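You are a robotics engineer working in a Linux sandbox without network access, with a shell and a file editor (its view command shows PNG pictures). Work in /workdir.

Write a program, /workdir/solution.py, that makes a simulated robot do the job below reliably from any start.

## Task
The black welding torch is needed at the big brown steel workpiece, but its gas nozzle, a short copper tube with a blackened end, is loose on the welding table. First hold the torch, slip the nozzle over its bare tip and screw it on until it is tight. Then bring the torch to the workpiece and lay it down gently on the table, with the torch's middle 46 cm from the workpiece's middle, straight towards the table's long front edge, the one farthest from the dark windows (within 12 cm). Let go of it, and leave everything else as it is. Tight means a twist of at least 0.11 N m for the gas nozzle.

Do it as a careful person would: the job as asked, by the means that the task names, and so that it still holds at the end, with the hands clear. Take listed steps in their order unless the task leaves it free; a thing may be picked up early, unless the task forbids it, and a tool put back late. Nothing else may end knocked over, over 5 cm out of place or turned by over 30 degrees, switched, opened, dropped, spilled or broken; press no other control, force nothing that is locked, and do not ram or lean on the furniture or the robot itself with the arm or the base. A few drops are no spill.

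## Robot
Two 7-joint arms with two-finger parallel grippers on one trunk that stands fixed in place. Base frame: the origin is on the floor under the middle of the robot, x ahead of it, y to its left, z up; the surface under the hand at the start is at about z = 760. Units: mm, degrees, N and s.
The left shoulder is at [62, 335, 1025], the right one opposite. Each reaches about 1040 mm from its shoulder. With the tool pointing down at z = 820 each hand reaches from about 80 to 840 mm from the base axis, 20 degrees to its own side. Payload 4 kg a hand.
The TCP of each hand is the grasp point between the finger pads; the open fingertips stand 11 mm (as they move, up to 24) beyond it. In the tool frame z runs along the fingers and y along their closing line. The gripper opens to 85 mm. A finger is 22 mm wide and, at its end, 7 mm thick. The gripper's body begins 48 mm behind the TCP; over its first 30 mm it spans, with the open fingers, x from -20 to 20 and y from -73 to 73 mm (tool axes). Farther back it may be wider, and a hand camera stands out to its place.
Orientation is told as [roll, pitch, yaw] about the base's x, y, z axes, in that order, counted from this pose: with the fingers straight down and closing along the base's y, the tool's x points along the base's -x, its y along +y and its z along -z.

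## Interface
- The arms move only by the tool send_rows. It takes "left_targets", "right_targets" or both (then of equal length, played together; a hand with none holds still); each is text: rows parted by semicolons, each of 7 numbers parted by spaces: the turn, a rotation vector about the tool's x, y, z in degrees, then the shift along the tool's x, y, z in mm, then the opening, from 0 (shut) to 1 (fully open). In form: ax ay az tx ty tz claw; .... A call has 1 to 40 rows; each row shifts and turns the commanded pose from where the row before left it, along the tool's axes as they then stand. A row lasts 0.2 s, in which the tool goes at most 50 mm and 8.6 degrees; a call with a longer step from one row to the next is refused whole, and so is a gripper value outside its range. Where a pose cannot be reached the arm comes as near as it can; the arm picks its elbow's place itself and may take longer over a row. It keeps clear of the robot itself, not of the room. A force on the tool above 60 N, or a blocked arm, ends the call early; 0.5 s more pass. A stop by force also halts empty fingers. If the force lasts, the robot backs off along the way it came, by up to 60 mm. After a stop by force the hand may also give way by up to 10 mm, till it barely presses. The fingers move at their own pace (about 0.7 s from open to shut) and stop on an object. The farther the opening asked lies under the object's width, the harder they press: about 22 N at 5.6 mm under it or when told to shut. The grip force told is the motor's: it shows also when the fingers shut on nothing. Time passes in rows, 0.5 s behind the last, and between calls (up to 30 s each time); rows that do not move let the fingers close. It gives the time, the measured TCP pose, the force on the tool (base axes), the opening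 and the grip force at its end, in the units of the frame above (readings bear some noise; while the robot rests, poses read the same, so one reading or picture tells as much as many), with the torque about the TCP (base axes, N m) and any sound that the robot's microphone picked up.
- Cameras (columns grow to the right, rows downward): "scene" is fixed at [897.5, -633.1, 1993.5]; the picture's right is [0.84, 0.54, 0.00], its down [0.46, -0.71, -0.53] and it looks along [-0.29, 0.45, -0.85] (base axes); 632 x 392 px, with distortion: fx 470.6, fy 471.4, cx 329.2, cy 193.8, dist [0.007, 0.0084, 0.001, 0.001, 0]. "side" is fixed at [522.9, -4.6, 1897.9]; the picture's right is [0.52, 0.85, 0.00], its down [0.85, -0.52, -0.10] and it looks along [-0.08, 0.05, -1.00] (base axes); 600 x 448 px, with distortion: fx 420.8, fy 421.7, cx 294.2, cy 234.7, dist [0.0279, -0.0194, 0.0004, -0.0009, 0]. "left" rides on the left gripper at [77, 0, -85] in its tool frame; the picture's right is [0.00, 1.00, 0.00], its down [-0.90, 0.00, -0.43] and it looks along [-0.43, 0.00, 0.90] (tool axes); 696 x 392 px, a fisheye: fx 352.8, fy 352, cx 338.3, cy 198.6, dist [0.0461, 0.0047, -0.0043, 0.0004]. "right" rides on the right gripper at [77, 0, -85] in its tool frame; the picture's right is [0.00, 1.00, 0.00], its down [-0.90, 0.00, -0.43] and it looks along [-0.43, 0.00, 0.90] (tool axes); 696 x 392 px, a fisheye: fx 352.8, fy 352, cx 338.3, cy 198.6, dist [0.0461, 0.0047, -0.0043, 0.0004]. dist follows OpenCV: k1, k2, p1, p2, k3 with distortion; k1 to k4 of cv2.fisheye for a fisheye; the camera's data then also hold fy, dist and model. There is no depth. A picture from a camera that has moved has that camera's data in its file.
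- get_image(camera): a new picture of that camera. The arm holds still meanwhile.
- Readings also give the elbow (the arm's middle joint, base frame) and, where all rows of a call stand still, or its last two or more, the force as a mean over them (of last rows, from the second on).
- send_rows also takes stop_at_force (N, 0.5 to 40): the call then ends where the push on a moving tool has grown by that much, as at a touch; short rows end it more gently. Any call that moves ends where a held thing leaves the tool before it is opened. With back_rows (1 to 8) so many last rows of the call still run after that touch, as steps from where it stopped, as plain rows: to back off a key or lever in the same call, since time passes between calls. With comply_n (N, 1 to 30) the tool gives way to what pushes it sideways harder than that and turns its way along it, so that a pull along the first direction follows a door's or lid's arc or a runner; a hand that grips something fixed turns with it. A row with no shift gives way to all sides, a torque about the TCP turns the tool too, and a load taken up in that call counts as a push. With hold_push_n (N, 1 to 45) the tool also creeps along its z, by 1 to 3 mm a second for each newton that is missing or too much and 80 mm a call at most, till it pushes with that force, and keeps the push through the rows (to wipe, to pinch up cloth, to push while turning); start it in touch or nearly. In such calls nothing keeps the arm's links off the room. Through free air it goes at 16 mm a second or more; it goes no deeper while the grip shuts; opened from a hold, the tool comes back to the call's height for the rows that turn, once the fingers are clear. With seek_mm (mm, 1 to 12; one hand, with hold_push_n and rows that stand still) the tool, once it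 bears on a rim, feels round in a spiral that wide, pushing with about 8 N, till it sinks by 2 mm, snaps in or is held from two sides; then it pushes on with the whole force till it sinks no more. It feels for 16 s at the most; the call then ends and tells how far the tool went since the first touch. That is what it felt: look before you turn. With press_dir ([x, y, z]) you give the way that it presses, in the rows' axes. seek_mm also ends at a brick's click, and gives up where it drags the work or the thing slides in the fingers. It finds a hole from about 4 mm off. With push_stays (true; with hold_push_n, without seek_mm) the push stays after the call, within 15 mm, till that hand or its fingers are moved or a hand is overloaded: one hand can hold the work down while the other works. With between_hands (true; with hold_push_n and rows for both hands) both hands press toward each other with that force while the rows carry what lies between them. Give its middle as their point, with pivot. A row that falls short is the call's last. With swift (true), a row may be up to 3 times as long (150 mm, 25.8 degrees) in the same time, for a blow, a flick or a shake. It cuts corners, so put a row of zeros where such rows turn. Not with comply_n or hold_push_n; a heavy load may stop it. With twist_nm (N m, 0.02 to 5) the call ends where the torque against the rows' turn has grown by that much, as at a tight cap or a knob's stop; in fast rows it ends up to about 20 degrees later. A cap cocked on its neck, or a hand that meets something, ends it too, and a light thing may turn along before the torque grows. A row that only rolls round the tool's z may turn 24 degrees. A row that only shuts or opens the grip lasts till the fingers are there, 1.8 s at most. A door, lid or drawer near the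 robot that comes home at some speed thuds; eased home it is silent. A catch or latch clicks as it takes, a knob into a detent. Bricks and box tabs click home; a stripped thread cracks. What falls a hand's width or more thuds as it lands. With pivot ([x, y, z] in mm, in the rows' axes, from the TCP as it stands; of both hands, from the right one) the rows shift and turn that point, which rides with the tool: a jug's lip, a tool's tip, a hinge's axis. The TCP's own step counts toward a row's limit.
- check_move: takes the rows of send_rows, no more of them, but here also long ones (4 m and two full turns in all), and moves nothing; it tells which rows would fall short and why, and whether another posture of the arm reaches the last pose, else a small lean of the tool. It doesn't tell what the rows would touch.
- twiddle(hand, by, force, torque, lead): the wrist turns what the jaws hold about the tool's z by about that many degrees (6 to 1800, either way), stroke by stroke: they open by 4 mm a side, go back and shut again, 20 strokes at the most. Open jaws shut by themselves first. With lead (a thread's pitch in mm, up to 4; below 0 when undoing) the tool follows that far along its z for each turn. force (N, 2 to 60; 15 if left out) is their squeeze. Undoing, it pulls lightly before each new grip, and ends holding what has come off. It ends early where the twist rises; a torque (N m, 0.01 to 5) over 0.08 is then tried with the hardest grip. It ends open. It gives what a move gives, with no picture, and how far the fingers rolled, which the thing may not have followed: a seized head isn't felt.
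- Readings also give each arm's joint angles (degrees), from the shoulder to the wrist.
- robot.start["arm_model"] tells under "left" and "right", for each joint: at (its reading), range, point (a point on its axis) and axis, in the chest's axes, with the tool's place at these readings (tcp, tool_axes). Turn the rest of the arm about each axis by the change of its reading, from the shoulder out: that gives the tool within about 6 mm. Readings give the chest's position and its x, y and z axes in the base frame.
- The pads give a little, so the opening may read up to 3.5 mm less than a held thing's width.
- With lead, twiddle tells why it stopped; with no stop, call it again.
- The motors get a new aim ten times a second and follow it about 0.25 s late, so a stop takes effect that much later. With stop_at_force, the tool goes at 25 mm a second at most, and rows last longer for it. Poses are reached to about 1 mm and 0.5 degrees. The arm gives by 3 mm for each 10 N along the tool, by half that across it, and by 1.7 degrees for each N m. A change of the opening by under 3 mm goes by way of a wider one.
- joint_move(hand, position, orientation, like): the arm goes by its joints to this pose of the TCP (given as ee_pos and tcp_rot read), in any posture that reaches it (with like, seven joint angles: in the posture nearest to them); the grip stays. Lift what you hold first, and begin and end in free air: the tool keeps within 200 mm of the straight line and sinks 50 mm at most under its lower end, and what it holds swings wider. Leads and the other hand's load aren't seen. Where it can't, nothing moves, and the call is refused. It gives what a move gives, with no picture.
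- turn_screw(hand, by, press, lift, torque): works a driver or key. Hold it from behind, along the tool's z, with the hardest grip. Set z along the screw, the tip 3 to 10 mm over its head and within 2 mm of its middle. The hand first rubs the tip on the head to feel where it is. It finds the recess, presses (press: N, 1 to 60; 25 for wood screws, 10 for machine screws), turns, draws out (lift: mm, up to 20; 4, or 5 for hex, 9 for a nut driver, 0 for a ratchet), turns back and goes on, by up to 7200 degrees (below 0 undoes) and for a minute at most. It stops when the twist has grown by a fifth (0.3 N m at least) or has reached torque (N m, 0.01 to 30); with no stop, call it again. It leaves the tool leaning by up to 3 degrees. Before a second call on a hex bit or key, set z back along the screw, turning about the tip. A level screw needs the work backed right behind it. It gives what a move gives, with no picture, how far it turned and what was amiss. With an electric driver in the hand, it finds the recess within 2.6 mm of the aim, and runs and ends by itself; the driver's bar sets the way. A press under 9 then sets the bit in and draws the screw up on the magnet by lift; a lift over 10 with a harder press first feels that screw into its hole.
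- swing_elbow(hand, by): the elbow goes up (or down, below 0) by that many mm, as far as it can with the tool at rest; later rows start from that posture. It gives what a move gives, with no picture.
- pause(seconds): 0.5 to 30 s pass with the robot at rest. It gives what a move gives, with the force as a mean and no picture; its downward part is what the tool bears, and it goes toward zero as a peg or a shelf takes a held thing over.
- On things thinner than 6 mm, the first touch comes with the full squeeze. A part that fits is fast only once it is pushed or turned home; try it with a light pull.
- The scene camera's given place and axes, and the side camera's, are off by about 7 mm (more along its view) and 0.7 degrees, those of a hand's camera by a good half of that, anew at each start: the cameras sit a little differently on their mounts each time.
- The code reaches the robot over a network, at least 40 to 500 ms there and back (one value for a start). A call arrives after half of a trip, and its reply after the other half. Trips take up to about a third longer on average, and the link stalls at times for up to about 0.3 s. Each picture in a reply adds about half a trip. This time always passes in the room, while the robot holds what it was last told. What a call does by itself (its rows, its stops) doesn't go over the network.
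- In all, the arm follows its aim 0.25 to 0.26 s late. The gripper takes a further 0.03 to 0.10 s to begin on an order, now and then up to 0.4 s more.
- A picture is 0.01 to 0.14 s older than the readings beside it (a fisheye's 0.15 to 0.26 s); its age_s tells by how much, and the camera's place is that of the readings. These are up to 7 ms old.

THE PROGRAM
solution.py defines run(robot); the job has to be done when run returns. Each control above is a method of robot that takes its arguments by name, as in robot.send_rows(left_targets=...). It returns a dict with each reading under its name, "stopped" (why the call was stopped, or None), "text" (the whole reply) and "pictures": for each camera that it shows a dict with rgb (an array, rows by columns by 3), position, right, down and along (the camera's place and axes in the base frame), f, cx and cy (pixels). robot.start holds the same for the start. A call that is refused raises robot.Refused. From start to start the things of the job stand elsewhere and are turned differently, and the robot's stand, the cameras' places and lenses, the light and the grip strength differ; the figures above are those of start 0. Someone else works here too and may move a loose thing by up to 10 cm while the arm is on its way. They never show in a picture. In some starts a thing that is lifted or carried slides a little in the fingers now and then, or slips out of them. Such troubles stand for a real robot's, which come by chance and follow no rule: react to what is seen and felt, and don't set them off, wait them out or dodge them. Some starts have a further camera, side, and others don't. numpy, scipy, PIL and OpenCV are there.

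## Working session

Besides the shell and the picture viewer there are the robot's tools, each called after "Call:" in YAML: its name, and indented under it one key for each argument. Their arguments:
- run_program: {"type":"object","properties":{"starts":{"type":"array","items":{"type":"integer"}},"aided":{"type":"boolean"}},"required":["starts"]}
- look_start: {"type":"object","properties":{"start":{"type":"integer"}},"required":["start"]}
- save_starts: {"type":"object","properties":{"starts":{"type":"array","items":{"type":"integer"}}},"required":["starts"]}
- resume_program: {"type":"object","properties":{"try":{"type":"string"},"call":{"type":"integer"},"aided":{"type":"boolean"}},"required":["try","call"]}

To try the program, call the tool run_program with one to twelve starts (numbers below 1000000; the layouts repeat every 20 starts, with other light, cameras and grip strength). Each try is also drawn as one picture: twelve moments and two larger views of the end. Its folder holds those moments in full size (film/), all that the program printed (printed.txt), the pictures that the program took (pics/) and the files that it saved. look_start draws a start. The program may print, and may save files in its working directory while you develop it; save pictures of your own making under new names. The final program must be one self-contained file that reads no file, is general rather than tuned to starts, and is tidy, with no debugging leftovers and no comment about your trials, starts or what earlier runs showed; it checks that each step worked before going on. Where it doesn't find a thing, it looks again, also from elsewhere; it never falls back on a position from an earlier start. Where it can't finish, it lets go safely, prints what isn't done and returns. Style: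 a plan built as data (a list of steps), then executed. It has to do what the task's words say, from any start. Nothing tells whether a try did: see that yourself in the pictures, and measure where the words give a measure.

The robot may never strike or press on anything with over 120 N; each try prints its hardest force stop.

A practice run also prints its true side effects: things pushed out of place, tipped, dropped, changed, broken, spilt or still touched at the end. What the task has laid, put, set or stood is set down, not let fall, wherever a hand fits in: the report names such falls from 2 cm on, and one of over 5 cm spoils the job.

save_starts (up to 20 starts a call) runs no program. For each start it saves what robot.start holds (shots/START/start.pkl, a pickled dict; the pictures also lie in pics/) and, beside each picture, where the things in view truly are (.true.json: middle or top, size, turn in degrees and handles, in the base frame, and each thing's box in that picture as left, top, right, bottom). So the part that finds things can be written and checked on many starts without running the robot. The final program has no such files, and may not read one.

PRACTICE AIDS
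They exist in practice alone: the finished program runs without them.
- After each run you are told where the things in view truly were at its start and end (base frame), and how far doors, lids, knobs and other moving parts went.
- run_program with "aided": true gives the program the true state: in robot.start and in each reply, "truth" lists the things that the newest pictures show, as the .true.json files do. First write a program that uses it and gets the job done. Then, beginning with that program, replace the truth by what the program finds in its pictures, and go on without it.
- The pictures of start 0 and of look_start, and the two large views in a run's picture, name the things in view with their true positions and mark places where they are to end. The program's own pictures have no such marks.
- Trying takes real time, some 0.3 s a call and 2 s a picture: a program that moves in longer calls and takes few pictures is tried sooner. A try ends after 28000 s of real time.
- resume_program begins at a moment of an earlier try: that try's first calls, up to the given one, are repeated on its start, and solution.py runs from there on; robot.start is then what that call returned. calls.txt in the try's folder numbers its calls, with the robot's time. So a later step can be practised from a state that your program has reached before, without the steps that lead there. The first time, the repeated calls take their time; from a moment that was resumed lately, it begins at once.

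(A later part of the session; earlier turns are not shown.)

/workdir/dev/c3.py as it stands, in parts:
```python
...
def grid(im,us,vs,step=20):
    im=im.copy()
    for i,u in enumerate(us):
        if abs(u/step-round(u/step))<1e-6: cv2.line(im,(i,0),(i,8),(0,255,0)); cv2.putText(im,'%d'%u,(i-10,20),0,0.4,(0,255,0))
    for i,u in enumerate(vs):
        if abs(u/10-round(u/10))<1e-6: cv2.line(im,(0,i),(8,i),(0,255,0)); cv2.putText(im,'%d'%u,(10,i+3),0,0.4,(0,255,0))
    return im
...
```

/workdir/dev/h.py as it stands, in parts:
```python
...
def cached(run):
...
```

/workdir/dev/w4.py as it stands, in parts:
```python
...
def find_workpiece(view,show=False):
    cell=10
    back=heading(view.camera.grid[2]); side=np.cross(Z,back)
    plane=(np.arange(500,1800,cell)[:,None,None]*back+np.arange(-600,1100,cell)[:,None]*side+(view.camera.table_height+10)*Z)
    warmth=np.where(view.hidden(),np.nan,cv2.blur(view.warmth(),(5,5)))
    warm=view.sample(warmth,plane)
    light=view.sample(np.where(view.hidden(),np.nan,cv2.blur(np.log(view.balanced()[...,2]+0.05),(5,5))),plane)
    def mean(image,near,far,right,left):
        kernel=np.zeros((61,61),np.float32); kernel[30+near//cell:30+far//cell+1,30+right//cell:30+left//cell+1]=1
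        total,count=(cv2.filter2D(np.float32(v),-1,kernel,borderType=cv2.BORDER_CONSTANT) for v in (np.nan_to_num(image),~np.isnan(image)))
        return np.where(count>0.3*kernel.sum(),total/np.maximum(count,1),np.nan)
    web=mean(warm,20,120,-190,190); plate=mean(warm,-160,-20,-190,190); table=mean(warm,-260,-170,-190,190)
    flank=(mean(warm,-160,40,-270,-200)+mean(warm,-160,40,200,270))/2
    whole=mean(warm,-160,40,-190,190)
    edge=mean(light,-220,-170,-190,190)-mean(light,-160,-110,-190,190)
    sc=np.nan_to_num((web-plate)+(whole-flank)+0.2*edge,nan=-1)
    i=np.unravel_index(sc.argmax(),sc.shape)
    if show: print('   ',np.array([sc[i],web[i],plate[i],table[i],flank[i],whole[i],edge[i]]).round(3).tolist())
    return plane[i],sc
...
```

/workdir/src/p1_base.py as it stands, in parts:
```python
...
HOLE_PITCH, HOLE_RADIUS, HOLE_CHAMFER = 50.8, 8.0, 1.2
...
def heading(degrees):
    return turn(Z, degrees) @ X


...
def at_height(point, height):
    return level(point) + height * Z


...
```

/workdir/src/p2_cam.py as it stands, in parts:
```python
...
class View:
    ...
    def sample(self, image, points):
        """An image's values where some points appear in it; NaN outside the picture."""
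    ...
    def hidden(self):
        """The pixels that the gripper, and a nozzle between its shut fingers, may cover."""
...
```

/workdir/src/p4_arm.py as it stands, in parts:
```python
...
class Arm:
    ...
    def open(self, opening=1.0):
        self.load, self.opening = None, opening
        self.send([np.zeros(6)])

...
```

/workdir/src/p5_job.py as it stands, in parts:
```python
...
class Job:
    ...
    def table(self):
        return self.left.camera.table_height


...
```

```bash
cd /workdir/dev && python3 - <<'E'
s=open('w4.py').read()
s=s.replace("sc=np.nan_to_num((web-plate)+(whole-flank)+0.2*edge,nan=-1)","sc=np.nan_to_num(np.prod(np.maximum([(web-plate)/0.08,(web-table)/0.12,(whole-flank)/0.05,edge/0.4],0),axis=0))**0.25")
s=s.replace("np.array([sc[i],web[i],plate[i],table[i],flank[i],whole[i],edge[i]]).round(3).tolist()","' '.join('%.3f'%v[i] for v in (sc,web,plate,table,flank,whole,edge)),end=' '").replace("sc*1000","sc*200")
open('w4.py','w').write(s)
E
python3 w4.py
```

```text
    0.801 0.138 0.060 0.026 0.032 0.065 0.269 014_start5 3 [0.58 8.98]
    0.755 0.127 0.108 0.038 0.049 0.111 0.601 014_start5 6 [180.74 108.68]
    0.000 nan nan nan nan nan nan 014_start5 9 [-720.99 -939.83]
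    0.000 nan nan nan nan nan nan 014_start5 left [-720.99 -939.83]
    0.000 0.002 nan nan nan nan nan 014_start5 right [-720.99 -939.83]
    0.870 0.134 0.059 0.015 0.013 0.067 0.228 015_start0 3 [ 8.32 22.13]
    0.888 0.126 0.101 0.039 0.019 0.107 0.598 015_start0 6 [178.39 102.  ]
    0.000 nan nan nan nan nan nan 015_start0 9 [-612.46 -997.39]
    0.212 0.017 -0.001 -0.005 -0.008 0.002 0.088 015_start0 left [-311.97 -357.62]
    0.000 -0.002 nan nan nan nan nan 015_start0 right [-612.46 -997.39]
    0.772 0.146 0.059 0.040 0.031 0.076 0.164 015_start1 3 [19.28 68.08]
    0.833 0.124 0.104 0.037 0.014 0.108 0.548 015_start1 6 [179.31 107.97]
    0.000 nan nan nan nan nan nan 015_start1 9 [-801.42 -941.35]
    0.000 nan nan nan nan nan nan 015_start1 left [-801.42 -941.35]
    0.000 -0.003 nan nan nan nan nan 015_start1 right [-801.42 -941.35]
    0.791 0.123 0.049 0.027 0.014 0.067 0.205 015_start2 3 [25.68 26.97]
    0.735 0.120 0.053 0.041 0.014 0.074 0.174 015_start2 6 [75.76 76.89]
    0.000 nan nan nan nan nan nan 015_start2 9 [-696.   -981.83]
    0.085 0.007 0.002 0.000 -0.001 0.002 0.132 015_start2 left [-444.52  -92.25]
    0.000 -0.011 nan nan nan nan nan 015_start2 right [-696.   -981.83]
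```

View /workdir/dev/a.png

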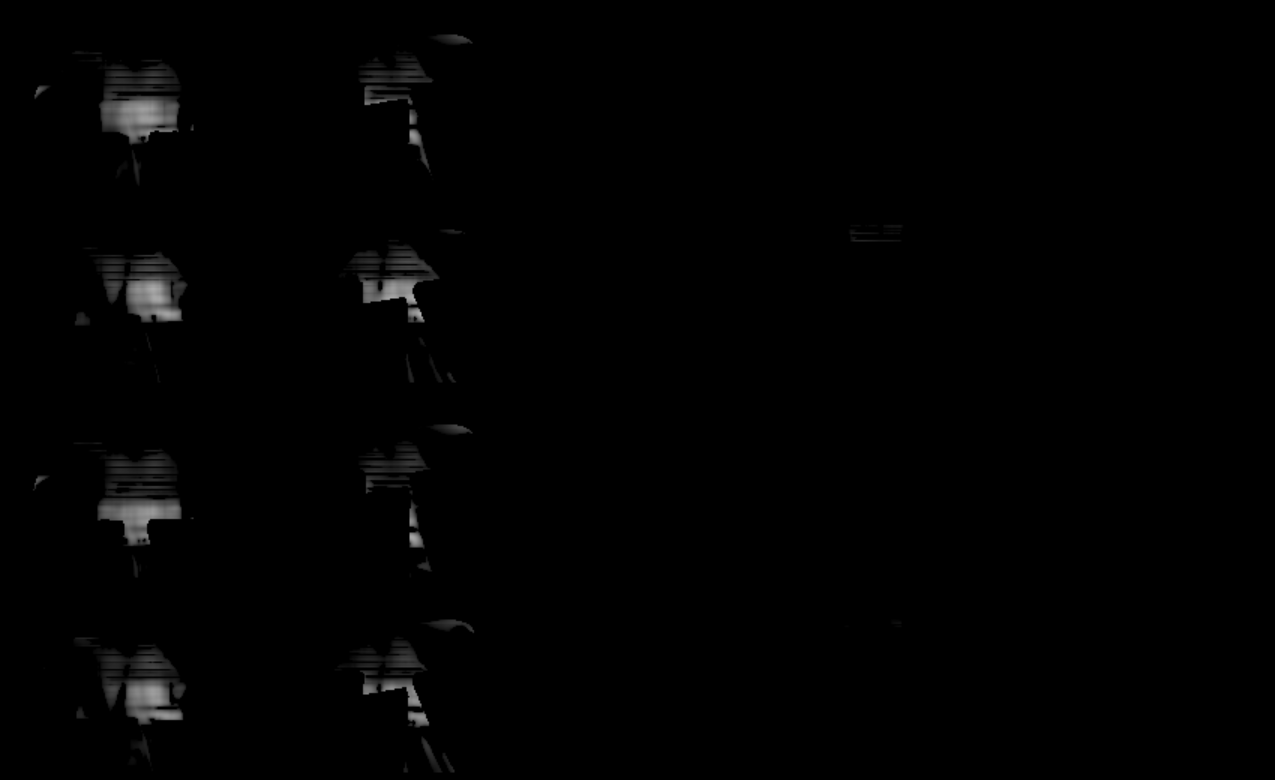

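```bash
cd /workdir && cat > dev/w5.py <<'E'
from h import *
WORKPIECE_WIDTH,WORKPIECE_DEPTH=390,330
def find_workpiece(view,show=False):
    """The middle of the big workpiece, where rows of holes end at a plate with rust behind it, or None."""
    camera=view.camera
    back=heading(camera.grid[2]); side=np.cross(Z,back)
    steps=np.arange(-20,21)*HOLE_PITCH
    holes=at_height(camera.grid,camera.table_height)+steps[:,None,None]*back+steps[:,None]*side
    light,warmth=(np.where(view.hidden(),np.nan,cv2.blur(image,(3,3))) for image in (view.rgb.mean(axis=-1),view.warmth()))
    beside=np.minimum(*(view.sample(light,holes+way*HOLE_PITCH/2) for way in (side,-side)))
    depth=view.sample(light,holes)/(beside+1)
    rust=view.sample(warmth,holes)>0.07
    ends=(depth[:-6]<0.7)&(depth[1:-5]>0.7)&(depth[2:-4]>0.7)&(rust[5:-1]|rust[6:])
    if show:
        for j in range(40,-1,-1):
            if np.isfinite(depth[:,j]).any() and 0<holes[0,j,1]<750: print(''.join(' ' if np.isnan(d) else 'E' if i<35 and ends[i,j] else 'o' if d<0.7 else '#' if rust[i,j] else '.' for i,d in enumerate(depth[:,j])),' '.join('%.2f'%d for d in depth[24:34,j]))
    if ends.sum()<4: return None
    middle=np.median(holes[:-6][ends],axis=0)+(HOLE_PITCH+WORKPIECE_DEPTH)/2*back
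    across=np.arange(-400,401,5)
    web=view.sample(warmth,middle+np.arange(40,101,10)[:,None,None]*back+across[:,None]*side).mean(axis=0)
    width=int(WORKPIECE_WIDTH/5)|1
    fit=np.convolve(np.where(np.isnan(web),0,np.clip(web/0.06-1,-1,1)),np.ones(width),'same')/width
    best=fit>fit.max()-0.03
    if show: print(fit.max(),across[best][[0,-1]])
    return middle+across[best].mean()*side if fit.max()>0.5 else None
if __name__=='__main__':
  G={0:(652,397),1:(841,341),2:(735,381),5:(760,339)}
  for r in ['014_start5','015_start0','015_start1','015_start2']:
    V=cached(r)
    for n in (3,6,9,'left','right'):
        p=find_workpiece(V[n],n==3); print(r,n,p if p is None else p[:2]-[460,0]-G[int(r[-1])])
E
cd dev && python3 w5.py
```

```text
                       ..o..........      1.11 0.47 0.92 0.95 0.98 0.99 0.87 1.03 1.10 0.94
                       .............      1.48 1.62 0.98 0.99 0.98 0.99 0.95 0.88 1.05 0.96
                        ooooooooo...      0.21 0.21 0.24 0.22 0.38 0.39 0.47 0.61 0.59 0.71
                        oooooooE...# #### 0.18 0.16 0.15 0.17 0.19 0.21 0.25 0.37 1.04 1.02
                        oooooooE...##o##. 0.17 0.15 0.16 0.21 0.20 0.19 0.23 0.25 1.02 1.11
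                        oooooooE.#...#.## 0.10 0.13 0.19 0.17 0.18 0.20 0.20 0.23 0.91 0.73
                        oooooooE######### 0.09 0.10 0.17 0.15 0.18 0.15 0.25 0.27 0.96 1.18
                        oooooooE..#.##### 0.05 0.10 0.12 0.12 0.14 0.16 0.21 0.30 1.13 0.96
                        oooooooE#.#.##### 0.09 0.11 0.11 0.15 0.15 0.17 0.25 0.27 1.05 1.05
                        oooooooE..####### 0.11 0.08 0.12 0.12 0.15 0.16 0.20 0.29 0.96 1.16
                        oooooooE.....#### 0.14 0.13 0.15 0.16 0.14 0.13 0.21 0.27 0.80 0.73
                        oooooooooE.###### 0.10 0.11 0.14 0.11 0.15 0.17 0.24 0.23 0.44 0.56
                        ooooooooooooooo.. 0.15 0.14 0.14 0.13 0.12 0.18 0.24 0.25 0.34 0.45
                        ooooooooooo...... 0.14 0.12 0.13 0.12 0.10 0.16 0.24 0.29 0.34 0.49
                        oooooooooooo    . 0.12 0.12 0.11 0.11 0.13 0.14 0.30 0.46 0.48 0.63
0.7666375614419768 [-20  55]
014_start5 3 [24.32 36.09]
014_start5 6 [24.27 54.39]
014_start5 9 None
014_start5 left None
014_start5 right None
                     ..............       1.14 1.03 0.98 1.01 1.20 1.02 0.88 1.06 1.07 1.01
                     ............##       1.01 1.13 0.92 0.98 0.87 1.03 1.06 1.14 1.07 1.37
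                      .........####   ... 0.79 0.99 0.99 1.58 2.48 1.64 1.38 1.03 1.06 1.11
                      oooooE...##..#.#### 0.30 0.33 0.31 0.48 0.99 1.18 1.11 0.82 0.79 3.36
                      oooooE.#.#.######## 0.21 0.19 0.20 0.23 0.88 0.83 2.65 1.84 1.33 0.78
                      oooooE############# 0.20 0.16 0.22 0.22 0.99 1.22 1.04 1.15 1.01 0.95
                      oooooE..########### 0.17 0.21 0.20 0.25 1.13 1.01 0.96 1.03 0.99 1.08
                      oooooE..########### 0.15 0.16 0.18 0.25 1.10 1.05 1.03 0.96 1.02 1.02
                      oooooE..########### 0.15 0.13 0.15 0.19 0.96 1.21 1.17 0.99 1.17 1.15
                      oooooo....ooE###### 0.17 0.12 0.18 0.18 0.88 0.77 0.76 0.72 0.69 0.69
                      oooooooo.........## 0.14 0.15 0.17 0.20 0.38 0.39 0.78 1.28 1.95 2.65
                      ooooooooooooE.....# 0.14 0.17 0.14 0.15 0.22 0.31 0.39 0.39 0.42 0.54
                      oooooooooooo....... 0.13 0.14 0.18 0.23 0.24 0.33 0.45 0.49 0.52 0.67
                      oooooooooooooo..... 0.12 0.12 0.16 0.19 0.27 0.37 0.43 0.42 0.55 0.66
                      oooooooooooo. ..... 0.10 0.12 0.18 0.25 0.28 0.38 0.45 0.51 0.64 0.68
0.7102744534045835 [30 80]
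015_start0 3 [31.2  42.44]
015_start0 6 [31.14 55.74]
015_start0 9 None
015_start0 left None
015_start0 right None
                       ..o..........      1.13 0.58 0.99 0.96 0.87 0.91 0.93 1.07 0.95 0.85
                       .............      1.53 1.49 0.91 0.88 0.89 0.98 1.09 0.80 1.00 0.92
                        ooooooooo...      0.26 0.25 0.28 0.28 0.31 0.36 0.49 0.62 0.68 0.80
                        ooooooooE... #### 0.19 0.17 0.19 0.20 0.26 0.24 0.29 0.35 0.40 1.05
                        ooooooooE....##o# 0.18 0.17 0.18 0.20 0.20 0.22 0.27 0.37 0.38 1.03
                        ooooooooo.#o...## 0.13 0.17 0.18 0.16 0.21 0.26 0.26 0.36 0.35 0.98
                        ooooooooE.####### 0.11 0.14 0.17 0.21 0.19 0.21 0.27 0.34 0.33 0.99
                        ooooooooE....#### 0.07 0.10 0.14 0.16 0.14 0.18 0.23 0.27 0.35 1.08
                        ooooooooE....#### 0.11 0.11 0.12 0.13 0.15 0.20 0.22 0.25 0.37 0.83
                        oooooooooE.###### 0.11 0.12 0.12 0.16 0.15 0.17 0.19 0.28 0.33 0.69
                        ooooooooooE...o## 0.12 0.13 0.13 0.14 0.15 0.19 0.17 0.28 0.32 0.57
                        oooooooooooo.#### 0.09 0.12 0.12 0.13 0.16 0.18 0.23 0.33 0.35 0.45
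                        oooooooooooooo... 0.12 0.12 0.14 0.14 0.09 0.15 0.23 0.30 0.37 0.41
                        oooooooooooo..... 0.13 0.12 0.10 0.11 0.14 0.18 0.25 0.34 0.39 0.43
                        ooooooooooo.    . 0.13 0.13 0.11 0.13 0.11 0.17 0.41 0.45 0.64 0.64
0.7809014327918427 [-10  60]
015_start1 3 [-6.08 42.34]
015_start1 6 None
015_start1 9 None
015_start1 left None
015_start1 right None
                     ..............       1.12 1.12 1.04 1.16 1.07 1.07 1.03 1.10 1.08 0.92
                     ..o...........       1.26 1.04 1.01 1.00 1.02 1.09 0.95 1.07 0.95 0.98
                      ...........##   ##. 0.98 1.17 0.95 0.92 0.92 2.25 2.05 1.77 1.71 1.06
                      ooooooE....###..#.# 0.38 0.38 0.43 0.46 0.60 0.98 0.97 1.12 1.04 1.19
                      ooooooE..#..#.##### 0.24 0.26 0.29 0.27 0.40 0.96 1.02 0.80 3.23 2.84
                      ooooooE...######### 0.23 0.26 0.23 0.29 0.34 0.99 1.26 0.99 1.42 0.87
                      ooooooE....######## 0.21 0.21 0.24 0.29 0.37 1.07 1.06 1.13 1.15 0.98
                      ooooooE....######## 0.19 0.21 0.22 0.27 0.35 1.04 1.05 1.10 1.05 1.10
                      ooooooE..########## 0.16 0.19 0.19 0.25 0.31 0.92 1.06 1.27 1.48 1.15
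                      ooooooE.##..####### 0.17 0.16 0.19 0.24 0.31 0.74 1.16 1.11 1.01 0.81
                      oooooooE...##....## 0.14 0.18 0.20 0.24 0.30 0.60 0.84 1.33 1.75 2.34
                      oooooooooooo.o..... 0.16 0.19 0.22 0.24 0.30 0.38 0.42 0.46 0.58 0.57
                      oooooooooooo....... 0.15 0.18 0.20 0.29 0.35 0.38 0.46 0.53 0.63 0.66
                      oooooooooooo....... 0.19 0.17 0.19 0.27 0.33 0.42 0.50 0.51 0.58 0.68
                      ooooooooooo..  .... 0.16 0.17 0.20 0.30 0.34 0.44 0.54 0.55 0.67 0.76
0.6772899016549315 [10 70]
015_start2 3 [-1.19 42.92]
015_start2 6 None
015_start2 9 None
015_start2 left None
015_start2 right None
```

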